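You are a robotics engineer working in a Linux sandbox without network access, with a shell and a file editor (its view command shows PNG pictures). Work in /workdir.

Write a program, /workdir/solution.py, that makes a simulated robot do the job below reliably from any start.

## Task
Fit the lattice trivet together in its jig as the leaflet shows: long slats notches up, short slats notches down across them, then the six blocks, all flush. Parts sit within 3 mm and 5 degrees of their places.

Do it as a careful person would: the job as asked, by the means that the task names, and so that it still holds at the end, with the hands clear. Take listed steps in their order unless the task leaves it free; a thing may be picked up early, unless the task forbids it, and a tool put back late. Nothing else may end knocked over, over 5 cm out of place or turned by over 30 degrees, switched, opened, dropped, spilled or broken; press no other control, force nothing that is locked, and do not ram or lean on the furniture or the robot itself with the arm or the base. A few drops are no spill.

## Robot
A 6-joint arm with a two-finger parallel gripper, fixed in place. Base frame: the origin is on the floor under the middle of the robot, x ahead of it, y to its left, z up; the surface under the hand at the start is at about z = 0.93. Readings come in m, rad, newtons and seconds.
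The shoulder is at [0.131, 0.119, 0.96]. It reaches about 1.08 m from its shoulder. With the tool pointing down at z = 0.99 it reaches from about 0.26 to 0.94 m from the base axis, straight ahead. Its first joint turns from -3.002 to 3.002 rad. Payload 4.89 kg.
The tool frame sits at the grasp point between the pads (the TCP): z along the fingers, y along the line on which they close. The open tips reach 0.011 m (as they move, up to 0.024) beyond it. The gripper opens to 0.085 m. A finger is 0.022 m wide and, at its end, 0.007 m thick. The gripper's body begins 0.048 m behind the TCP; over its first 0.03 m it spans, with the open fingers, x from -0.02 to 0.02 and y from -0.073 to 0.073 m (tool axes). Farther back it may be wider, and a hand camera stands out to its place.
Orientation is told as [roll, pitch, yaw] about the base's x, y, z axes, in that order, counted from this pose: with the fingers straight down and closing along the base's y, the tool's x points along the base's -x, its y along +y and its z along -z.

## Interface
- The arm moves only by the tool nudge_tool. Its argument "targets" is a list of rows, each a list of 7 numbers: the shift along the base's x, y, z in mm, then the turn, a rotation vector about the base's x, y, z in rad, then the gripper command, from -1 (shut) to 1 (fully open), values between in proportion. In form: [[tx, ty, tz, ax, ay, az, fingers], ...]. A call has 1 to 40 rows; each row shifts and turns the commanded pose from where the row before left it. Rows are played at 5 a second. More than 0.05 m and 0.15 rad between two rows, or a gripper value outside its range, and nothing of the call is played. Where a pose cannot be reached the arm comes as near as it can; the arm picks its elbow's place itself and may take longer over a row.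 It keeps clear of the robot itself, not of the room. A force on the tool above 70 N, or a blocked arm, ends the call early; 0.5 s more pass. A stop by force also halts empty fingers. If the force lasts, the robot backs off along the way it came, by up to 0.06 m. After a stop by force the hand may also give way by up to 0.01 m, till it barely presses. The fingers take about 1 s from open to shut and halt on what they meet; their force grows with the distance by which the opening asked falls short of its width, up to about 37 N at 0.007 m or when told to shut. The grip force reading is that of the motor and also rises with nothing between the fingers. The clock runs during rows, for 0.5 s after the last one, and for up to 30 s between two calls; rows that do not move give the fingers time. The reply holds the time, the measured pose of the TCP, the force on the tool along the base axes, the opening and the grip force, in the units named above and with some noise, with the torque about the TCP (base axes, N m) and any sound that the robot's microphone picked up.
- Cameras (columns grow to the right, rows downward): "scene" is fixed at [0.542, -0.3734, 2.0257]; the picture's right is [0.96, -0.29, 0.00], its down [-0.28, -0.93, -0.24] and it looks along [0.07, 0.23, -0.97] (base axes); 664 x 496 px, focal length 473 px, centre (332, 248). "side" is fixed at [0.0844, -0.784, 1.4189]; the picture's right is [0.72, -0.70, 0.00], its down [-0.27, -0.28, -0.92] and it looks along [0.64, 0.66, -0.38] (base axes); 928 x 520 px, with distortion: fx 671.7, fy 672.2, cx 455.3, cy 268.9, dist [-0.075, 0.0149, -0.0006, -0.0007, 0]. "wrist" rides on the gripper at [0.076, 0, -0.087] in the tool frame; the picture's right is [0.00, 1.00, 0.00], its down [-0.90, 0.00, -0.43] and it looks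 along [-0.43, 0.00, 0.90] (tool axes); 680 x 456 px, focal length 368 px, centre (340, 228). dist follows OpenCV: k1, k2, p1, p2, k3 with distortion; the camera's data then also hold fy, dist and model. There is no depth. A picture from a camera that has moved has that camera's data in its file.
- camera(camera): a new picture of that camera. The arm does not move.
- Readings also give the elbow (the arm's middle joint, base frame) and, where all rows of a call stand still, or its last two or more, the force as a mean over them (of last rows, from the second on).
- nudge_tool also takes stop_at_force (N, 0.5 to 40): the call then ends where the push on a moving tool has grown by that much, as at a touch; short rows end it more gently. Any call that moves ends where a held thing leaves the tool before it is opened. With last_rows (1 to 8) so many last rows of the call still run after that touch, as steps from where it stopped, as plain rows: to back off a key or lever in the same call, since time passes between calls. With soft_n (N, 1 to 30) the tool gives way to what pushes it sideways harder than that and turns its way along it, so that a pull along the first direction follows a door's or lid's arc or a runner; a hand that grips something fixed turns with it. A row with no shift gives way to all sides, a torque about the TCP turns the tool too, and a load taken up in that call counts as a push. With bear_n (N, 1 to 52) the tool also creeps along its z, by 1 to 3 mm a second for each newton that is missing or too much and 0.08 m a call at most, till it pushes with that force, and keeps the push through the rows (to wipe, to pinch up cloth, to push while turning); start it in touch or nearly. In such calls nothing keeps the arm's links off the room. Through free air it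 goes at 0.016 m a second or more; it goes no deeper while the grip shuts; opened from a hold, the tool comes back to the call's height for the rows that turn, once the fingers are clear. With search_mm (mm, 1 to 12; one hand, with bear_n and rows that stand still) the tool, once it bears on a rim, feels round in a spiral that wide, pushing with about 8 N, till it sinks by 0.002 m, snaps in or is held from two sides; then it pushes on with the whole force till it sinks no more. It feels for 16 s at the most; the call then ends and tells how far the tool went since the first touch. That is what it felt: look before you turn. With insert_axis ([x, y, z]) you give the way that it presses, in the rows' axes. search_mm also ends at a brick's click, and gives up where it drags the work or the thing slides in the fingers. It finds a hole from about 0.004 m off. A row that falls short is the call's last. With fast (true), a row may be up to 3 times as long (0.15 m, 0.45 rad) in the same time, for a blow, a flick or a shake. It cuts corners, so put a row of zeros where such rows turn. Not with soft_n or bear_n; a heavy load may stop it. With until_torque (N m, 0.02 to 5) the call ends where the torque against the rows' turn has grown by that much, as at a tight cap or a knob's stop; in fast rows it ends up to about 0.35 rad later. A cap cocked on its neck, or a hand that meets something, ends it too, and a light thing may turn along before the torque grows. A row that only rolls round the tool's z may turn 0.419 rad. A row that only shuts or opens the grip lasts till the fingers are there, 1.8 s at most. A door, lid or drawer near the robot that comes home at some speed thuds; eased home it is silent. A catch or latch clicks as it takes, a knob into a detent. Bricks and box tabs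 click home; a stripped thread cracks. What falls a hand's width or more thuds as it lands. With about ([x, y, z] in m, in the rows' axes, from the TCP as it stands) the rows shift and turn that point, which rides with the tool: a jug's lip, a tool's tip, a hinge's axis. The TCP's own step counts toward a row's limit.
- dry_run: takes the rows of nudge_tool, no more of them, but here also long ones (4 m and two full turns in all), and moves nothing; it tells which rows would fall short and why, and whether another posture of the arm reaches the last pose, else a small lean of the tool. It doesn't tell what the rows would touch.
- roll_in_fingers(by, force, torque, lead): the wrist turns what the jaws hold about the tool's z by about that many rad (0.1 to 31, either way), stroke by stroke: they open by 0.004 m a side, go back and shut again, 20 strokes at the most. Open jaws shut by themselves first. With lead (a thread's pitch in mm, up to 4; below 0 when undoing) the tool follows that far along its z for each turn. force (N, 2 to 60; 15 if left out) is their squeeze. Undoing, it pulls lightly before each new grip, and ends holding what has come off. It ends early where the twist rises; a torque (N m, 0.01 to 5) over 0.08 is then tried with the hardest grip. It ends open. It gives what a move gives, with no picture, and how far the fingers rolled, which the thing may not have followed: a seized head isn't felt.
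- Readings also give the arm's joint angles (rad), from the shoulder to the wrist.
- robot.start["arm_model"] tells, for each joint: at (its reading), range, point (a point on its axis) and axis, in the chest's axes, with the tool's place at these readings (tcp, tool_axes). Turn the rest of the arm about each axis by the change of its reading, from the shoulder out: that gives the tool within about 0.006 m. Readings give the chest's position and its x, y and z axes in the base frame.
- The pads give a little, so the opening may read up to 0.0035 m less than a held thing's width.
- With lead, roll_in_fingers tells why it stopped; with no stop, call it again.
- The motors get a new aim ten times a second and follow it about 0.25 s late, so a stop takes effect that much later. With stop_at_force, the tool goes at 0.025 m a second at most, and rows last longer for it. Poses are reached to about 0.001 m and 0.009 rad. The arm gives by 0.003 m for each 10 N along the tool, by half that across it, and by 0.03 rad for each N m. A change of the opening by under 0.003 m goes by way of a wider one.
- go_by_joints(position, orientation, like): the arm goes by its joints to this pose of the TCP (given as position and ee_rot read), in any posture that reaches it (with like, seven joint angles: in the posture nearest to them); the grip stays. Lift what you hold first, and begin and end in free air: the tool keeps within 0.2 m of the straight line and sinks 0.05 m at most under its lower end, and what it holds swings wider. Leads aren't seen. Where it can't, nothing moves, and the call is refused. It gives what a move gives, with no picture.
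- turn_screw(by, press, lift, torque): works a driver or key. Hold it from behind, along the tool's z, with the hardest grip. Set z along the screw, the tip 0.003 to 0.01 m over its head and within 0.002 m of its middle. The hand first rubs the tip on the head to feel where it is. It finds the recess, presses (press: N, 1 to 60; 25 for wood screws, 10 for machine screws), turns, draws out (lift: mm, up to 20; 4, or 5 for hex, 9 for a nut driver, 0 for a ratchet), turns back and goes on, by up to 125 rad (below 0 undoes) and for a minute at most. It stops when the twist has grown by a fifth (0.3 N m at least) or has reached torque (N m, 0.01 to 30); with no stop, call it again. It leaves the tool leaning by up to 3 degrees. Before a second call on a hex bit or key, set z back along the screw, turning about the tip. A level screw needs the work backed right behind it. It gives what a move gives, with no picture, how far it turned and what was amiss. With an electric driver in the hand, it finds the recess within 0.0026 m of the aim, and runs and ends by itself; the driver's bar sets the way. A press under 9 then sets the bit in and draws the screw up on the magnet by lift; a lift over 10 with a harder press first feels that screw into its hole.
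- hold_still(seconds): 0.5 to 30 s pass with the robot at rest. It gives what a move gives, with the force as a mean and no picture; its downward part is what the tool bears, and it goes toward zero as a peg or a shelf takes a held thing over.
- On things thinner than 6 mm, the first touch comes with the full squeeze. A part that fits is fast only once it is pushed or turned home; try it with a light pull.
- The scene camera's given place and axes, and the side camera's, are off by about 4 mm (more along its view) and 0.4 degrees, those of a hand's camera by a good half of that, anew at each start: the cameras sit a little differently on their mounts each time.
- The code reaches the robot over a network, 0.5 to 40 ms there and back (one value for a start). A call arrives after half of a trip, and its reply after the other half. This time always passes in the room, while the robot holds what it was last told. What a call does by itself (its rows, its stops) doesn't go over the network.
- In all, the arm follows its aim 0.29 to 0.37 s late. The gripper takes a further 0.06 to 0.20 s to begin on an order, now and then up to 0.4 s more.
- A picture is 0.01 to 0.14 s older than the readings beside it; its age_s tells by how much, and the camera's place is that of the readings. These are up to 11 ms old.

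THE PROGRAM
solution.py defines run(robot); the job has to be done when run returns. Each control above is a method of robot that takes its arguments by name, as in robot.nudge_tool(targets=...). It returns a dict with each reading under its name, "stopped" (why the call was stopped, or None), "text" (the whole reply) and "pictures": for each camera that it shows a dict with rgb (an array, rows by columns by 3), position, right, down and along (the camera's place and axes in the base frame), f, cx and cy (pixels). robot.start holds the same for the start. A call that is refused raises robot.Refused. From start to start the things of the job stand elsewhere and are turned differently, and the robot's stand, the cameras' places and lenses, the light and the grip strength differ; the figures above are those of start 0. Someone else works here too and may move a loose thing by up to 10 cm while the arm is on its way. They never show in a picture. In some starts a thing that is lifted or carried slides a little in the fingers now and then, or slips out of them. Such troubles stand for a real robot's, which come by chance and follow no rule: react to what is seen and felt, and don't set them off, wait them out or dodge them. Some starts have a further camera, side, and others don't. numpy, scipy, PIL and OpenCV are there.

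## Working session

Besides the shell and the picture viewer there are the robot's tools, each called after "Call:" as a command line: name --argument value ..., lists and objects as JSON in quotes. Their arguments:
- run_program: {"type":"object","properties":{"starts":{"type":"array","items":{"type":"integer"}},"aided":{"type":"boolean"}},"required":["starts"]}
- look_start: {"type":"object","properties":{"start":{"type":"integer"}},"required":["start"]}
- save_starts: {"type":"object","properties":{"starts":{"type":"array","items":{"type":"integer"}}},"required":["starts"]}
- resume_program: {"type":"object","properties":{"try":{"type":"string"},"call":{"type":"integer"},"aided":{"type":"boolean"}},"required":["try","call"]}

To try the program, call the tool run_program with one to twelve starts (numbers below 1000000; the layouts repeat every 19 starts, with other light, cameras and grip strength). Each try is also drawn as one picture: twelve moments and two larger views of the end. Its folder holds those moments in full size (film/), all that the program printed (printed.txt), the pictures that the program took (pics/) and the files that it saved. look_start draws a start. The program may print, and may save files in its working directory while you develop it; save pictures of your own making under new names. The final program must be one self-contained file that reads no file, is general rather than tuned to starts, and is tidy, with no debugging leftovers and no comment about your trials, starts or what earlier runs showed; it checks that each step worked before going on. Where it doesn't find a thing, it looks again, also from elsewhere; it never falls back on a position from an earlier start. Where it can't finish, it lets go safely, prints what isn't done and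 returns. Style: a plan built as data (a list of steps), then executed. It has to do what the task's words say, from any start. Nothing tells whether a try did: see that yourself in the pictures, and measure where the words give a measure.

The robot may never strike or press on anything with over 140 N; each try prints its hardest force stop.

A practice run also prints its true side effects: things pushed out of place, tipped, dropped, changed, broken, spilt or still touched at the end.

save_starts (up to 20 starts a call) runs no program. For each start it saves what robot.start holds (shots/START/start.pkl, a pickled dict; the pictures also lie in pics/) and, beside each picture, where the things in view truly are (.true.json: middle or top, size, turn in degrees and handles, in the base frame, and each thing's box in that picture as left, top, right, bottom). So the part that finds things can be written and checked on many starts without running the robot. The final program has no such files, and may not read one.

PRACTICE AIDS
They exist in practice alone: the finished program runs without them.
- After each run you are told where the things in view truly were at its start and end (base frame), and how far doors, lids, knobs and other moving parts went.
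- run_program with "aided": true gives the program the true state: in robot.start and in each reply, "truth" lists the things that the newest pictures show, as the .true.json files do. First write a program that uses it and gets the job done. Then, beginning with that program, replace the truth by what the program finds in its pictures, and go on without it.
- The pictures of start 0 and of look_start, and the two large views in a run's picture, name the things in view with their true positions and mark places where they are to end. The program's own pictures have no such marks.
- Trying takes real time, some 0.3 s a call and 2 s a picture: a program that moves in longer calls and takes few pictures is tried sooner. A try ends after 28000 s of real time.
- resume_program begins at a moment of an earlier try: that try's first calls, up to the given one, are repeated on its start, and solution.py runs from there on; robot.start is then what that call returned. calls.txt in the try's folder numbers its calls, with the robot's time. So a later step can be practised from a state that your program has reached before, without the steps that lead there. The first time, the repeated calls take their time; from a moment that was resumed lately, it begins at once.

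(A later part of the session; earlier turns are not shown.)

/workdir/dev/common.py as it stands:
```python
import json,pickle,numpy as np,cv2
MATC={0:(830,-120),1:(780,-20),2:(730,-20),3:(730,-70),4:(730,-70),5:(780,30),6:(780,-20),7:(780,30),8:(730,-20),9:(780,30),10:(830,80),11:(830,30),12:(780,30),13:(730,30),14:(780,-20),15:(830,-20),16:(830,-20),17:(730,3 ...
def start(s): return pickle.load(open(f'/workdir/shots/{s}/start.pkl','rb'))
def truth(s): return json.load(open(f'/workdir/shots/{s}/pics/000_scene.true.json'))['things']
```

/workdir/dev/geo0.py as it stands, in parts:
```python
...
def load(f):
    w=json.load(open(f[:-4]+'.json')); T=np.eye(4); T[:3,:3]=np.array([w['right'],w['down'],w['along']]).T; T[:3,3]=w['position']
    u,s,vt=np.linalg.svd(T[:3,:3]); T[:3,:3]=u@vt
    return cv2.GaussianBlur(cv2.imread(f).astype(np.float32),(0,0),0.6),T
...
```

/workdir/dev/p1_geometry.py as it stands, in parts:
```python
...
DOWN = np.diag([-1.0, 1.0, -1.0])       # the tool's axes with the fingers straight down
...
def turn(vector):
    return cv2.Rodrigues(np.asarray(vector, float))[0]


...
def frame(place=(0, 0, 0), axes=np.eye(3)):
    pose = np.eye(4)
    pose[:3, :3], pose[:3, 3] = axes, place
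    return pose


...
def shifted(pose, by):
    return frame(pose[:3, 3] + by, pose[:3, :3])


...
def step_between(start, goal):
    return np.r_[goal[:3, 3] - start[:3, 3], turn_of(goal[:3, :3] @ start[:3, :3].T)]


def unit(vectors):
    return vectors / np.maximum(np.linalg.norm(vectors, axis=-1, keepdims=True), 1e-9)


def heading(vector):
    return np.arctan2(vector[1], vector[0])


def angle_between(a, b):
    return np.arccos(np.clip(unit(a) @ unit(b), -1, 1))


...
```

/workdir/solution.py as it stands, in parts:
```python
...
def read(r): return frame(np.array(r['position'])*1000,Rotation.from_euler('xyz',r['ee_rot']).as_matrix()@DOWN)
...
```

```bash
cd /workdir; python3 - <<'EOF'
import json,numpy as np,cv2
from scipy.optimize import least_squares
w=json.load(open('runs/003_start4/pics/002_wrist.json')); C=np.array([w['right'],w['down'],w['along']]).T; o=np.array(w['position'])*1000
def ray(u,v): return C@np.array([(u-340)/368.2,(v-228)/368.2,1])
def at(u,v,z): r=ray(u,v); return o+r*(z-o[2])/r[2]
a,b=at(176,174,932),at(529,180,932); print(a-[730,-70,0],b-[730,-70,0])
for u,v in ((160,330),(146,440)):
    r=ray(u,v); print(o+r*(a[1]-o[1])/r[1]-[730,-70,930])
r=ray(536,310); print(o+r*(b[1]-o[1])/r[1]-[730,-70,930])
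EOF
cat > dev/p2_arm.py <<'EOF'


# ---------------------------------------------------------------- the arm

class Trouble(Exception):
    """A step did not go as it should; the text says what was seen or felt."""


def tool_pose(place, yaw=0.0, lean=(0.0, 0.0)):
    """The tool turned by yaw about the vertical, then leant about the base's x and y."""
    return frame(place, turn([*lean, 0.0]) @ turn(yaw * Z) @ DOWN)


def yaw_and_lean(pose):
    axis = np.cross(-Z, pose[:3, 2])
    lean = unit(axis) * angle_between(-Z, pose[:3, 2])
    return heading(turn(-lean) @ -pose[:3, 0]), lean[:2]


def tip_depth(opening):
    """How far the fingertips reach beyond the TCP; they swing forward as they close."""
    return np.sqrt(57.0 ** 2 - (opening / 2 - 5.5) ** 2) - 32.6


class Arm:
    """Moves the hand along straight lines and keeps track of the commanded pose."""

    def __init__(self, robot):
        self.robot, self.reply = robot, robot.start
        self.aim, self.fingers = self.pose, 1.0
        model = robot.start["arm_model"]
        points = 1000 * (np.array(model["point"]) + robot.start["chest position"])
        axes = np.array(model["axis"])
        self.shoulder = points[0]
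        self.span = sum(np.linalg.norm(np.cross(points[b] - points[a], axes[1]))
                        for a, b in ((1, 3), (3, 4)))
        self.sideways = (points[5] - points[0]) @ axes[1]
        self.wrist_link = abs((points[6] - points[5]) @ axes[5])
        self.hand_length = (self.pose[:3, 3] - points[5]) @ self.pose[:3, 2]

    @property
    def pose(self):
        axes = Rotation.from_euler("xyz", self.reply["ee_rot"]).as_matrix() @ DOWN
        return frame(1000 * np.array(self.reply["position"]), axes)

    @property
    def opening(self):
        return 1000 * self.reply["opening"]

    def wrist(self, pose):
        """The middles of the three wrist joints, from the hand back, and the last one's angle."""
        last = pose[:3, 3] - self.hand_length * pose[:3, 2]
        out = last - self.shoulder
        swing = heading(out) - np.arcsin(min(1.0, self.sideways / np.hypot(*out[:2])))
        across = np.array([-np.sin(swing), np.cos(swing), 0.0])
        link = unit(np.cross(pose[:3, 2], across))
        middle = last - self.wrist_link * link
        twist = np.arctan2(link @ pose[:3, 1], -link @ pose[:3, 0])
        return np.array([last, middle, middle - self.sideways * across]), twist

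    def spare_reach(self, pose):
        return self.span - 4.0 - np.linalg.norm(self.wrist(pose)[0][2] - self.shoulder)

    def leant(self, pose, pivot=None):
        """The pose leant outward about the pivot, just as far as the arm needs to reach it."""
        pivot = pose[:3, 3] if pivot is None else pivot
        axis, result = unit(np.cross(pose[:3, 3] - self.shoulder, Z)), pose
        for angle in np.arange(0.0, 0.8, 0.005):
            result = frame(pivot, turn(angle * axis)) @ shifted(pose, -pivot)
            if self.spare_reach(result) >= 0:
                break
        return result

    def line(self, start, goal, step):
        """Poses from start to goal, at most step apart; the yaw never takes the way round the back."""
        a, b = (np.r_[p[:3, 3], np.hstack(yaw_and_lean(p))] for p in (start, goal))
        swing = abs(b[3] - a[3]) + np.linalg.norm(b[4:] - a[4:])
        count = int(max(np.linalg.norm(b[:3] - a[:3]) / step, swing / min(0.12, step / 60))) + 1
        states = [a + (b - a) * k / count for k in range(1, count + 1)]
        return [self.leant(tool_pose(s[:3], s[3], s[4:])) for s in states]

    def play(self, poses, **options):
        """Plays one row for each pose. Returns why the call was stopped, or None."""
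        rows = []
        for pose in poses:
            step = step_between(self.aim, pose)
            pieces = int(max(np.linalg.norm(step[:3]) / 48, np.linalg.norm(step[3:]) / 0.145)) + 1
            rows += [[*map(float, step / pieces), self.fingers]] * pieces
            self.aim = pose
        for first in range(0, len(rows), 40):
            self.reply = self.robot.nudge_tool(targets=rows[first:first + 40], **options)
            if self.reply["stopped"]:
                self.aim = self.pose
                return self.reply["stopped"]
        return None

    def go(self, *goals, step=35.0):
        """Goes through the goals in free air and comes to rest at the last."""
        poses = [self.aim]
        for goal in goals:
            poses += self.line(poses[-1], goal, step)
        stopped = self.play(poses[1:] + poses[-1:] * 2)
        if stopped:
            raise Trouble("the arm was stopped on its way: " + stopped)

    def set_opening(self, width):
        self.fingers = float(np.clip(width / 42.5 - 1, -1, 1))
        self.play([self.aim] * 2)
EOF
cat > dev/x_collect.py <<'EOF'
import json
def run(robot):
    arm=Arm(robot); truth=robot.start['truth']
    if isinstance(truth,dict): truth=truth['things']
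    log=[]
    def snap(tag):
        robot.camera(camera='wrist'); log.append(dict(tag=tag,pose=arm.pose.tolist(),opening=arm.opening)); json.dump(log,open('log.json','w'))
    w=robot.start['pictures']['scene']
    y,x=np.meshgrid(np.arange(-800,800,5.),np.arange(350,1250,5.)); P=np.dstack([x,y,x*0+941])
    q=(P-w['position']*1000)@np.array([w['right'],w['down'],w['along']]).T; uv=(q[...,:2]/q[...,2:]*w['f']+[w['cx'],w['cy']]).astype(np.float32)
    im=cv2.remap(w['rgb'].astype(np.float32),uv[...,0],uv[...,1],cv2.INTER_LINEAR,borderValue=(0,0,0))
    L=np.log(im+8); g=L[...,1]-0.75*L[...,0]-0.25*L[...,2]; g[im.sum(2)==0]=np.nan
    g=np.nan_to_num(np.clip(g-np.nanmedian(g),-0.0,0.2))
    a=cv2.boxFilter(g,-1,(148,68),normalize=False); b=cv2.boxFilter(g,-1,(168,88),normalize=False)
    sc=a/(148*68)-(b-a)/(168*88-148*68); mat=P[np.unravel_index(sc.argmax(),sc.shape)]
    def aimed(c,dist,yaw=0,lean=(0,0),v=150):
        T=tool_pose([0,0,0],yaw,lean); a=np.radians(25.5)+np.arctan((v-228)/368.2)
        T[:3,3]=c-T[:3,:3]@(np.array([76,0,-87])+dist*np.array([-np.sin(a),0,np.cos(a)])); return arm.leant(T,c)
    k=1
    for x in (-230,-60,100):
        for y in (-380,-140,100,320)[::k]:
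            arm.go(aimed(mat+[x,y,0],340,0,(y/1000,0))); snap('survey')
        k=-k
    jig=[t for t in truth if 'jig' in t['name']][0]; c=np.array(jig['centre'])*1000
    for yaw,lean in ((1.5,(0,0)),(0.6,(0.3,-0.1)),(0,(0,0.15)),(0,(0,-0.4)),(-0.6,(-0.3,-0.1)),(-1.5,(0,0))):
        arm.go(aimed(c,250,yaw,lean)); snap('calib')
    odd=[t for t in truth if t['tilt']>0]+[truth[3],truth[-1],truth[5]]
    done=[]; arm.set_opening(45)
    for t in sorted(odd,key=lambda t:t['centre'][1]):
        if t['centre'] in done: continue
        done.append(t['centre']); c=np.array(t['centre'])*1000
        yaw=(np.radians(t['yaw'])+np.pi/2)%np.pi-np.pi/2 if 'slat' in t['name'] else 0
        arm.go(aimed(c,205,yaw)); snap('look '+json.dumps(t['centre']))
        T=tool_pose(c+65*Z,yaw)
        arm.go(arm.leant(T,c)); snap('near '+json.dumps(t['centre']))
        arm.go(shifted(arm.aim,40*Z))
EOF
cat dev/p1_geometry.py dev/p2_arm.py dev/x_collect.py > solution.py; python3 - <<'EOF'
import sys; sys.path.insert(0,'/workdir/dev')
from common import *
exec(open('/workdir/solution.py').read())
class R: start=start(0)
a=Arm(R); print(a.span,a.sideways,a.wrist_link,a.hand_length,a.wrist(a.pose),[round(tip_depth(w),1) for w in (0,12,27,45,85)])
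print(yaw_and_lean(tool_pose([0,0,0],1.2,(0.3,-0.2))), a.wrist(tool_pose([740,0,1030],1.571))[1])
EOF
```

```text
[ 225.9435653  -178.64617261  932.        ] [235.56417426 244.30052608 932.        ]
[ 296.71218242 -178.64617261  165.81719859]
[ 333.46704144 -178.64617261  265.53213766]
[312.57190689 244.30052608 135.86289601]
817.0412147955802 134.03415 100.01695999999997 242.10000000000014 (array([[ 466.5       ,  -85.9       , 1467.7       ],
       [ 380.55145681,  -34.75080439, 1467.7       ],
       [ 312.00569261, -149.93166902, 1467.7       ]]), np.float64(-0.5368192304161276)) [np.float64(24.1), np.float64(24.4), np.float64(23.8), np.float64(21.8), np.float64(10.8)]
(np.float64(1.1999999999999997), array([ 0.3, -0.2])) -1.7695257078120457
```

Call:
run_program --starts '[0,1,2,3,8,11,14,18]' --aided true

```text
start 0: the program ran to its end; ended at 78 s after 62 calls; force stops 0; side effects: none; picture: runs/007_start0/film.png
truly, at the start (base frame, m): trivet jig middle [0.87, -0.123, 0.957], turned -170.0 degrees; long walnut slat middle [0.84, 0.045, 0.951], turned 0.0 degrees; long maple slat middle [0.84, 0.09, 0.951], turned 0.0 degrees; long maple slat middle [0.646, 0.209, 0.94], turned -91.0 degrees; long walnut slat middle [0.925, 0.16, 0.951], turned -170.0 degrees; short walnut slat middle [0.621, -0.252, 0.94], turned 83.0 degrees; short maple slat middle [0.892, -0.328, 0.951], turned -169.0 degrees; short maple slat middle [0.749, -0.441, 0.951], turned -91.0 degrees; short maple slat middle [0.839, -0.549, 0.94], turned -140.0 degrees; short walnut slat middle [0.666, -0.463, 0.951], turned -95.0 degrees; padauk inlay block middle [0.65, -0.011, 0.947], turned -55.0 degrees; padauk inlay block middle [0.685, -0.133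, 0.951], turned -33.0 degrees; padauk inlay block middle [0.633, -0.055, 0.943], turned -93.0 degrees; padauk inlay block middle [0.906, -0.399, 0.951], turned -171.0 degrees; walnut inlay block middle [0.7, 0.045, 0.951], turned -62.0 degrees; walnut inlay block middle [0.678, -0.253, 0.951], turned -34.0 degrees
truly, at the end (base frame, m): trivet jig middle [0.87, -0.123, 0.957], turned -170.0 degrees; long walnut slat middle [0.84, 0.045, 0.951], turned 0.0 degrees; long maple slat middle [0.84, 0.09, 0.951], turned 0.0 degrees; long maple slat middle [0.646, 0.209, 0.94], turned -91.0 degrees; long walnut slat middle [0.925, 0.16, 0.951], turned -170.0 degrees; short walnut slat middle [0.621, -0.252, 0.94], turned 83.0 degrees; short maple slat middle [0.892, -0.328, 0.951], turned -169.0 degrees; short maple slat middle [0.749, -0.441, 0.951], turned -91.0 degrees; short maple slat middle [0.839, -0.549, 0.94], turned -140.0 degrees; short walnut slat middle [0.666, -0.463, 0.951], turned -95.0 degrees; padauk inlay block middle [0.65, -0.011, 0.947], turned -55.0 degrees; padauk inlay block middle [0.685, -0.133, 0.951], turned -33.0 degrees; padauk inlay block middle [0.633, -0.055, 0.943], turned -93.0 degrees; padauk inlay block middle [0.906, -0.399, 0.951], turned -171.0 degrees; walnut inlay block middle [0.7, 0.045, 0.951], turned -62.0 degrees; walnut inlay block middle [0.678, -0.253, 0.951], turned -34.0 degrees

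start 1: the program ran to its end; ended at 73 s after 62 calls; force stops 0; side effects: none; picture: runs/007_start1/film.png
truly, at the start (base frame, m): trivet jig middle [0.809, -0.014, 0.957], turned 9.0 degrees; long walnut slat middle [0.76, 0.143, 0.951], turned -10.0 degrees; long maple slat middle [0.79, 0.19, 0.951], turned 0.0 degrees; long maple slat middle [0.85, 0.326, 0.951], turned -143.0 degrees; long walnut slat middle [0.79, 0.235, 0.951], turned 0.0 degrees; short walnut slat middle [0.803, -0.187, 0.951], turned 160.0 degrees; short maple slat middle [0.574, -0.197, 0.94], turned 83.0 degrees; short maple slat middle [0.76, -0.247, 0.951], turned -3.0 degrees; short maple slat middle [0.838, -0.355, 0.951], turned 178.0 degrees; short walnut slat middle [0.843, -0.439, 0.94], turned 19.0 degrees; padauk inlay block middle [0.589, 0.108, 0.943], turned 176.0 degrees; padauk inlay block middle [0.599, 0.152, 0.947], turned 132.0 degrees; padauk inlay block middle [0.707, -0.354, 0.951], turned -69.0 degrees; padauk inlay block middle [0.641, -0.385, 0.951], turned 175.0 degrees; walnut inlay block middle [0.635, -0.068, 0.951], turned -34.0 degrees; walnut inlay block middle [0.593, -0.009, 0.945], turned -119.0 degrees
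truly, at the end (base frame, m): trivet jig middle [0.809, -0.014, 0.957], turned 9.0 degrees; long walnut slat middle [0.76, 0.143, 0.951], turned -10.0 degrees; long maple slat middle [0.79, 0.19, 0.951], turned 0.0 degrees; long maple slat middle [0.85, 0.326, 0.951], turned -143.0 degrees; long walnut slat middle [0.79, 0.235, 0.951], turned 0.0 degrees; short walnut slat middle [0.803, -0.187, 0.951], turned 160.0 degrees; short maple slat middle [0.574, -0.197, 0.94], turned 83.0 degrees; short maple slat middle [0.76, -0.247, 0.951], turned -3.0 degrees; short maple slat middle [0.838, -0.355, 0.951], turned 178.0 degrees; short walnut slat middle [0.843, -0.439, 0.94], turned 19.0 degrees; padauk inlay block middle [0.589, 0.108, 0.943], turned 176.0 degrees; padauk inlay block middle [0.599, 0.152, 0.947], turned 132.0 degrees; padauk inlay block middle [0.707, -0.354, 0.951], turned -69.0 degrees; padauk inlay block middle [0.641, -0.385, 0.951], turned 175.0 degrees; walnut inlay block middle [0.635, -0.068, 0.951], turned -34.0 degrees; walnut inlay block middle [0.593, -0.009, 0.945], turned -119.0 degrees

start 2: the program ran to its end; ended at 73 s after 57 calls; force stops 0; side effects: none; picture: runs/007_start2/film.png
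truly, at the start (base frame, m): trivet jig middle [0.761, -0.046, 0.957], turned 2.0 degrees; long walnut slat middle [0.74, 0.145, 0.951], turned 0.0 degrees; long maple slat middle [0.74, 0.19, 0.951], turned 0.0 degrees; long maple slat middle [0.627, 0.334, 0.951], turned -176.0 degrees; long walnut slat middle [0.74, 0.235, 0.951], turned 0.0 degrees; short walnut slat middle [0.75, -0.225, 0.951], turned 0.0 degrees; short maple slat middle [0.501, -0.211, 0.94], turned 83.0 degrees; short maple slat middle [0.757, -0.446, 0.936], turned 147.0 degrees; short maple slat middle [0.774, -0.275, 0.951], turned 9.0 degrees; short walnut slat middle [0.718, -0.343, 0.951], turned -19.0 degrees; padauk inlay block middle [0.793, 0.094, 0.951], turned -153.0 degrees; padauk inlay block middle [0.57, 0.028, 0.951], turned 11.0 degrees; padauk inlay block middle [0.54, -0.326, 0.94], turned -29.0 degrees; padauk inlay block middle [0.522, -0.086, 0.94], turned -170.0 degrees; walnut inlay block middle [0.562, 0.114, 0.951], turned -154.0 degrees; walnut inlay block middle [0.644, 0.091, 0.951], turned 74.0 degrees
truly, at the end (base frame, m): trivet jig middle [0.761, -0.046, 0.957], turned 2.0 degrees; long walnut slat middle [0.74, 0.145, 0.951], turned 0.0 degrees; long maple slat middle [0.74, 0.19, 0.951], turned 0.0 degrees; long maple slat middle [0.627, 0.334, 0.951], turned -176.0 degrees; long walnut slat middle [0.74, 0.235, 0.951], turned 0.0 degrees; short walnut slat middle [0.75, -0.225, 0.951], turned 0.0 degrees; short maple slat middle [0.501, -0.211, 0.94], turned 83.0 degrees; short maple slat middle [0.757, -0.446, 0.936], turned 147.0 degrees; short maple slat middle [0.774, -0.275, 0.951], turned 9.0 degrees; short walnut slat middle [0.718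, -0.343, 0.951], turned -19.0 degrees; padauk inlay block middle [0.793, 0.094, 0.951], turned -153.0 degrees; padauk inlay block middle [0.57, 0.028, 0.951], turned 11.0 degrees; padauk inlay block middle [0.54, -0.326, 0.94], turned -29.0 degrees; padauk inlay block middle [0.522, -0.086, 0.94], turned -170.0 degrees; walnut inlay block middle [0.562, 0.114, 0.951], turned -154.0 degrees; walnut inlay block middle [0.644, 0.091, 0.951], turned 74.0 degrees

start 3: the program ran to its end; ended at 69 s after 57 calls; force stops 0; side effects: none; picture: runs/007_start3/film.png
truly, at the start (base frame, m): trivet jig middle [0.574, -0.071, 0.957], turned -8.0 degrees; long walnut slat middle [0.74, 0.095, 0.951], turned 0.0 degrees; long maple slat middle [0.74, 0.14, 0.951], turned 0.0 degrees; long maple slat middle [0.649, 0.249, 0.951], turned -177.0 degrees; long walnut slat middle [0.729, 0.192, 0.951], turned 13.0 degrees; short walnut slat middle [0.573, -0.284, 0.951], turned 12.0 degrees; short maple slat middle [0.545, -0.399, 0.949], turned 10.0 degrees; short maple slat middle [0.75, -0.32, 0.951], turned 0.0 degrees; short maple slat middle [0.827, -0.376, 0.951], turned -172.0 degrees; short walnut slat middle [0.799, -0.163, 0.951], turned -11.0 degrees; padauk inlay block middle [0.588, 0.135, 0.951], turned -117.0 degrees; padauk inlay block middle [0.517, 0.196, 0.94], turned 112.0 degrees; padauk inlay block middle [0.721, -0.232, 0.951], turned -61.0 degrees; padauk inlay block middle [0.74, -0.47, 0.94], turned -22.0 degrees; walnut inlay block middle [0.527, 0.132, 0.94], turned -85.0 degrees; walnut inlay block middle [0.742, -0.079, 0.951], turned 110.0 degrees
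truly, at the end (base frame, m): trivet jig middle [0.574, -0.071, 0.957], turned -8.0 degrees; long walnut slat middle [0.74, 0.095, 0.951], turned 0.0 degrees; long maple slat middle [0.74, 0.14, 0.951], turned 0.0 degrees; long maple slat middle [0.649, 0.249, 0.951], turned -177.0 degrees; long walnut slat middle [0.729, 0.192, 0.951], turned 13.0 degrees; short walnut slat middle [0.573, -0.284, 0.951], turned 12.0 degrees; short maple slat middle [0.545, -0.399, 0.949], turned 10.0 degrees; short maple slat middle [0.75, -0.32, 0.951], turned 0.0 degrees; short maple slat middle [0.827, -0.376, 0.951], turned -172.0 degrees; short walnut slat middle [0.799, -0.163, 0.951], turned -11.0 degrees; padauk inlay block middle [0.588, 0.135, 0.951], turned -117.0 degrees; padauk inlay block middle [0.517, 0.196, 0.94], turned 112.0 degrees; padauk inlay block middle [0.721, -0.232, 0.951], turned -61.0 degrees; padauk inlay block middle [0.74, -0.47, 0.94], turned -22.0 degrees; walnut inlay block middle [0.527, 0.132, 0.94], turned -85.0 degrees; walnut inlay block middle [0.742, -0.079, 0.951], turned 110.0 degrees

start 8: the program ran to its end; ended at 94 s after 77 calls; force stops 0; side effects: none; picture: runs/007_start8/film.png
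truly, at the start (base frame, m): trivet jig middle [0.73, -0.02, 0.957], turned -90.0 degrees; long walnut slat middle [0.519, 0.186, 0.947], turned -145.0 degrees; long maple slat middle [0.74, 0.19, 0.951], turned 0.0 degrees; long maple slat middle [0.717, 0.327, 0.951], turned -11.0 degrees; long walnut slat middle [0.74, 0.235, 0.951], turned 0.0 degrees; short walnut slat middle [0.75, -0.225, 0.951], turned 0.0 degrees; short maple slat middle [0.738, -0.178, 0.951], turned 173.0 degrees; short maple slat middle [0.504, -0.231, 0.946], turned -156.0 degrees; short maple slat middle [0.75, -0.36, 0.951], turned 0.0 degrees; short walnut slat middle [0.759, -0.442, 0.946], turned -134.0 degrees; padauk inlay block middle [0.551, 0.071, 0.947], turned 45.0 degrees; padauk inlay block middle [0.541, -0.008, 0.945], turned 150.0 degrees; padauk inlay block middle [0.584, -0.369, 0.951], turned -144.0 degrees; padauk inlay block middle [0.788, -0.327, 0.951], turned 177.0 degrees; walnut inlay block middle [0.502, 0.068, 0.94], turned 90.0 degrees; walnut inlay block middle [0.612, -0.276, 0.951], turned -169.0 degrees
truly, at the end (base frame, m): trivet jig middle [0.73, -0.02, 0.957], turned -90.0 degrees; long walnut slat middle [0.519, 0.186, 0.947], turned -145.0 degrees; long maple slat middle [0.74, 0.19, 0.951], turned 0.0 degrees; long maple slat middle [0.717, 0.327, 0.951], turned -11.0 degrees; long walnut slat middle [0.74, 0.235, 0.951], turned 0.0 degrees; short walnut slat middle [0.75, -0.225, 0.951], turned 0.0 degrees; short maple slat middle [0.738, -0.178, 0.951], turned 173.0 degrees; short maple slat middle [0.504, -0.231, 0.946], turned -156.0 degrees; short maple slat middle [0.75, -0.36, 0.951], turned 0.0 degrees; short walnut slat middle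 [0.759, -0.442, 0.946], turned -134.0 degrees; padauk inlay block middle [0.551, 0.071, 0.947], turned 45.0 degrees; padauk inlay block middle [0.541, -0.008, 0.945], turned 150.0 degrees; padauk inlay block middle [0.584, -0.369, 0.951], turned -144.0 degrees; padauk inlay block middle [0.788, -0.327, 0.951], turned 177.0 degrees; walnut inlay block middle [0.502, 0.068, 0.94], turned 90.0 degrees; walnut inlay block middle [0.612, -0.276, 0.951], turned -169.0 degrees

start 11: the program ran to its end; ended at 80 s after 62 calls; force stops 0; side effects: none; picture: runs/007_start11/film.png
truly, at the start (base frame, m): trivet jig middle [0.901, 0.037, 0.957], turned -87.0 degrees; long walnut slat middle [0.84, 0.195, 0.951], turned 0.0 degrees; long maple slat middle [0.84, 0.24, 0.951], turned 0.0 degrees; long maple slat middle [0.837, 0.356, 0.951], turned 21.0 degrees; long walnut slat middle [0.84, 0.285, 0.951], turned 0.0 degrees; short walnut slat middle [0.64, -0.233, 0.936], turned 92.0 degrees; short maple slat middle [0.85, -0.13, 0.951], turned 0.0 degrees; short maple slat middle [0.85, -0.22, 0.951], turned 0.0 degrees; short maple slat middle [0.869, -0.396, 0.946], turned -111.0 degrees; short walnut slat middle [0.775, -0.275, 0.951], turned 9.0 degrees; padauk inlay block middle [0.707, 0.253, 0.951], turned 106.0 degrees; padauk inlay block middle [0.611, 0.214, 0.94], turned -143.0 degrees; padauk inlay block middle [0.628, 0.077, 0.94], turned 165.0 degrees; padauk inlay block middle [0.626, -0.077, 0.94], turned -133.0 degrees; walnut inlay block middle [0.637, 0.262, 0.943], turned 66.0 degrees; walnut inlay block middle [0.614, 0.001, 0.94], turned -94.0 degrees
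truly, at the end (base frame, m): trivet jig middle [0.901, 0.037, 0.957], turned -87.0 degrees; long walnut slat middle [0.84, 0.195, 0.951], turned 0.0 degrees; long maple slat middle [0.84, 0.24, 0.951], turned 0.0 degrees; long maple slat middle [0.837, 0.356, 0.951], turned 21.0 degrees; long walnut slat middle [0.84, 0.285, 0.951], turned 0.0 degrees; short walnut slat middle [0.64, -0.233, 0.936], turned 92.0 degrees; short maple slat middle [0.85, -0.13, 0.951], turned 0.0 degrees; short maple slat middle [0.85, -0.22, 0.951], turned 0.0 degrees; short maple slat middle [0.869, -0.396, 0.946], turned -111.0 degrees; short walnut slat middle [0.775, -0.275, 0.951], turned 9.0 degrees; padauk inlay block middle [0.707, 0.253, 0.951], turned 106.0 degrees; padauk inlay block middle [0.611, 0.214, 0.94], turned -143.0 degrees; padauk inlay block middle [0.628, 0.077, 0.94], turned 165.0 degrees; padauk inlay block middle [0.626, -0.077, 0.94], turned -133.0 degrees; walnut inlay block middle [0.637, 0.262, 0.943], turned 66.0 degrees; walnut inlay block middle [0.614, 0.001, 0.94], turned -94.0 degrees

start 14: the program ran to its end; ended at 80 s after 62 calls; force stops 0; side effects: none; picture: runs/007_start14/film.png
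truly, at the start (base frame, m): trivet jig middle [0.78, -0.02, 0.957], turned -90.0 degrees; long walnut slat middle [0.79, 0.145, 0.951], turned 0.0 degrees; long maple slat middle [0.79, 0.19, 0.951], turned 0.0 degrees; long maple slat middle [0.808, 0.37, 0.936], turned -176.0 degrees; long walnut slat middle [0.79, 0.235, 0.951], turned 0.0 degrees; short walnut slat middle [0.8, -0.225, 0.951], turned 0.0 degrees; short maple slat middle [0.8, -0.18, 0.951], turned 0.0 degrees; short maple slat middle [0.8, -0.27, 0.951], turned 0.0 degrees; short maple slat middle [0.775, -0.451, 0.946], turned -113.0 degrees; short walnut slat middle [0.854, -0.376, 0.951], turned 94.0 degrees; padauk inlay block middle [0.632, 0.048, 0.951], turned -88.0 degrees; padauk inlay block middle [0.584, 0.159, 0.94], turned 127.0 degrees; padauk inlay block middle [0.576, -0.098, 0.94], turned 80.0 degrees; padauk inlay block middle [0.708, -0.402, 0.947], turned 42.0 degrees; walnut inlay block middle [0.576, 0.103, 0.94], turned 172.0 degrees; walnut inlay block middle [0.633, -0.378, 0.951], turned 7.0 degrees
truly, at the end (base frame, m): trivet jig middle [0.78, -0.02, 0.957], turned -90.0 degrees; long walnut slat middle [0.79, 0.145, 0.951], turned 0.0 degrees; long maple slat middle [0.79, 0.19, 0.951], turned 0.0 degrees; long maple slat middle [0.808, 0.37, 0.936], turned -176.0 degrees; long walnut slat middle [0.79, 0.235, 0.951], turned 0.0 degrees; short walnut slat middle [0.8, -0.225, 0.951], turned 0.0 degrees; short maple slat middle [0.8, -0.18, 0.951], turned 0.0 degrees; short maple slat middle [0.8, -0.27, 0.951], turned 0.0 degrees; short maple slat middle [0.775, -0.451, 0.946], turned -113.0 degrees; short walnut slat middle [0.854, -0.376, 0.951], turned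 94.0 degrees; padauk inlay block middle [0.632, 0.048, 0.951], turned -88.0 degrees; padauk inlay block middle [0.584, 0.159, 0.94], turned 127.0 degrees; padauk inlay block middle [0.576, -0.098, 0.94], turned 80.0 degrees; padauk inlay block middle [0.708, -0.402, 0.947], turned 42.0 degrees; walnut inlay block middle [0.576, 0.103, 0.94], turned 172.0 degrees; walnut inlay block middle [0.633, -0.378, 0.951], turned 7.0 degrees

start 18: the program ran to its end; ended at 76 s after 62 calls; force stops 0; side effects: none; picture: runs/007_start18/film.png
truly, at the start (base frame, m): trivet jig middle [0.88, -0.02, 0.957], turned -90.0 degrees; long walnut slat middle [0.89, 0.145, 0.951], turned 0.0 degrees; long maple slat middle [0.89, 0.19, 0.951], turned 0.0 degrees; long maple slat middle [0.791, 0.366, 0.949], turned 122.0 degrees; long walnut slat middle [0.89, 0.235, 0.951], turned 0.0 degrees; short walnut slat middle [0.663, -0.147, 0.94], turned 117.0 degrees; short maple slat middle [0.857, -0.228, 0.951], turned -170.0 degrees; short maple slat middle [0.987, -0.284, 0.951], turned 170.0 degrees; short maple slat middle [0.842, -0.181, 0.951], turned -179.0 degrees; short walnut slat middle [0.869, -0.403, 0.936], turned 179.0 degrees; padauk inlay block middle [0.696, 0.12, 0.946], turned -59.0 degrees; padauk inlay block middle [0.679, 0.235, 0.94], turned -168.0 degrees; padauk inlay block middle [0.754, 0.025, 0.951], turned 176.0 degrees; padauk inlay block middle [0.793, -0.325, 0.951], turned 135.0 degrees; walnut inlay block middle [0.662, -0.01, 0.94], turned 16.0 degrees; walnut inlay block middle [0.738, -0.367, 0.951], turned -76.0 degrees
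truly, at the end (base frame, m): trivet jig middle [0.88, -0.02, 0.957], turned -90.0 degrees; long walnut slat middle [0.89, 0.145, 0.951], turned 0.0 degrees; long maple slat middle [0.89, 0.19, 0.951], turned 0.0 degrees; long maple slat middle [0.791, 0.366, 0.949], turned 122.0 degrees; long walnut slat middle [0.89, 0.235, 0.951], turned 0.0 degrees; short walnut slat middle [0.663, -0.147, 0.94], turned 117.0 degrees; short maple slat middle [0.857, -0.228, 0.951], turned -170.0 degrees; short maple slat middle [0.987, -0.284, 0.951], turned 170.0 degrees; short maple slat middle [0.842, -0.181, 0.951], turned -179.0 degrees; short walnut slat middle [0.869, -0.403, 0.936], turned 179.0 degrees; padauk inlay block middle [0.696, 0.12, 0.946], turned -59.0 degrees; padauk inlay block middle [0.679, 0.235, 0.94], turned -168.0 degrees; padauk inlay block middle [0.754, 0.025, 0.951], turned 176.0 degrees; padauk inlay block middle [0.793, -0.325, 0.951], turned 135.0 degrees; walnut inlay block middle [0.662, -0.01, 0.94], turned 16.0 degrees; walnut inlay block middle [0.738, -0.367, 0.951], turned -76.0 degrees
```

```bash
cd /workdir && ls && cat dev/p1_geometry.py
```

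```text
dev
pics
runs
shots
solution.py
start0
truth_all.txt
view
"""Fits the lattice trivet together in its jig.

Lengths are in mm and poses are 4x4 matrices in the base frame, unless said otherwise.
"""
from collections import namedtuple
from itertools import product

import cv2
import numpy as np
from scipy.spatial.transform import Rotation

X, Y, Z = np.eye(3)
DOWN = np.diag([-1.0, 1.0, -1.0])       # the tool's axes with the fingers straight down
QUARTER = np.pi / 2


# ---------------------------------------------------------------- poses

def turn(vector):
    return cv2.Rodrigues(np.asarray(vector, float))[0]


def turn_of(matrix):
    return Rotation.from_matrix(matrix[:3, :3]).as_rotvec()


def frame(place=(0, 0, 0), axes=np.eye(3)):
    pose = np.eye(4)
    pose[:3, :3], pose[:3, 3] = axes, place
    return pose


def inverse(pose):
    return frame(-pose[:3, 3] @ pose[:3, :3], pose[:3, :3].T)


def carry(pose, points):
    return points @ pose[:3, :3].T + pose[:3, 3]


def shifted(pose, by):
    return frame(pose[:3, 3] + by, pose[:3, :3])


def stepped(pose, step):
    """The pose shifted by step[:3] and turned about its own origin by step[3:]."""
    return frame(pose[:3, 3] + step[:3], turn(step[3:]) @ pose[:3, :3])


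def step_between(start, goal):
    return np.r_[goal[:3, 3] - start[:3, 3], turn_of(goal[:3, :3] @ start[:3, :3].T)]


def unit(vectors):
    return vectors / np.maximum(np.linalg.norm(vectors, axis=-1, keepdims=True), 1e-9)


def heading(vector):
    return np.arctan2(vector[1], vector[0])


def angle_between(a, b):
    return np.arccos(np.clip(unit(a) @ unit(b), -1, 1))


# ---------------------------------------------------------------- shapes

def box_edges(box, bevel=lambda a, b: 0.0):
    """The edges of a box: both ends, the normals of the two faces, and the bevel's size."""
    edges = []
    for along, sides in product(range(3), product((0, 1), repeat=2)):
        start, normals = np.array(box[0], float), []
        for axis, side in zip([k for k in range(3) if k != along], sides):
            start[axis] = box[side][axis]
            normals.append(np.eye(3)[axis] * (2 * side - 1))
        end = start.copy()
        end[along] = box[1][along]
        edges.append((start, end, *normals, bevel(*normals)))
    return edges


class Shape:
    """A rigid body made of boxes, with points strewn along its edges."""

    def __init__(self, boxes, edges, spacing):
        self.boxes = np.array(boxes, float)
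        self.hull = np.array([self.boxes[:, 0].min(0), self.boxes[:, 1].max(0)])
        self.size = self.hull[1] - self.hull[0]
        self.corners = np.array(list(product(*self.hull.T)))
        rows = []
        for start, end, first, second, bevel in edges:
            length, way = np.linalg.norm(end - start), unit(end - start)
            count = max(2, round((length - 3) / spacing))
            for s in 1.5 + (length - 3) * (np.arange(count) + 0.5) / count:
                rows.append(np.r_[start + s * way, way, first, second, bevel])
        self.points, self.ways, self.first, self.second, self.bevels = np.split(
            np.array(rows), [3, 6, 9, 12], axis=1)


def slat_shape(length, notches, side):
    """A slat along x whose notches open upward (side 1) or downward (side -1)."""
    half, gap, flip = length / 2, 6.55, np.array([1, 1, side])
    outline = [(-half, -10, 0), (half, -10, 0), (half, 10, 0)]
    for x in reversed(notches):
        outline += [(x + gap, 10, 1), (x + gap, 0, 0), (x - gap, 0, 0), (x - gap, 10, 1)]
    outline.append((-half, 10, 0))
    points = [np.array([x, 0.0, z]) for x, z, _ in outline]
    normals = [np.cross(Y, unit(b - a)) for a, b in zip(points, points[1:] + points[:1])]
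    edges = []
    for i, point in enumerate(points):
        a, b = point * flip, points[(i + 1) % len(points)] * flip
        edges += [(a + 6 * s * Y, b + 6 * s * Y, normals[i] * flip, s * Y, 0) for s in (-1, 1)]
        edges.append((a - 6 * Y, a + 6 * Y, normals[i - 1] * flip, normals[i] * flip, outline[i][2]))
    cuts = [-half] + [x + s * gap for x in notches for s in (-1, 1)] + [half]
    boxes = [((-half, -6, -10), (half, 6, 0))]
    boxes += [((a, -6, 0), (b, 6, 10)) for a, b in zip(cuts[::2], cuts[1::2])]
    return Shape(np.sort(np.array(boxes) * flip, axis=1), edges, 2.5)


def jig_shape():
    """The jig, with the origin in the middle of its floor and the long slats' way along x."""
    boxes = [((-118, -98, -JIG_BASE), (118, 98, 0))]
    edges = box_edges(boxes[0], lambda a, b: 1.8)
    cuts = [-90] + [y + s * 6.7 for y in LONG_ROWS for s in (-1, 1)] + [90]
    for side in (-1, 1):
        rail = np.sort([(side * 100.8, -90, 0), (side * 114, 90, JIG_RAIL)], axis=0)
        boxes.append(rail)
        edges += box_edges(rail)
        for a, b in zip(cuts[::2], cuts[1::2]):
            tooth = np.sort([(side * 89.8, a, 0), (side * 100.8, b, JIG_RAIL)], axis=0)
            boxes.append(tooth)
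            edges += [e for e in box_edges(tooth, lambda m, n: 1.5 * (m[1] != 0 and n[2] > 0))
                      if e[2][0] != side]
    return Shape(boxes, edges, 3.0)


def plain_shape(size, bevel, spacing):
    box = np.outer([-0.5, 0.5], size)
    return Shape([box], box_edges(box, lambda a, b: bevel), spacing)


LONG_ROWS, SHORT_ROWS = (-60, -20, 20, 60), (-80, -40, 0, 40, 80)
JIG_BASE, JIG_RAIL, PART_HEIGHT, MAT_HEIGHT = 22.0, 10.0, 20.0, 11.0
LONG = slat_shape(200, SHORT_ROWS, 1)
SHORT = slat_shape(160, LONG_ROWS, -1)
BLOCK = plain_shape((27, 27, PART_HEIGHT), 0.9, 2.0)
JIG = jig_shape()
MAT = plain_shape((340, 740, MAT_HEIGHT), 0.0, 12.0)
```

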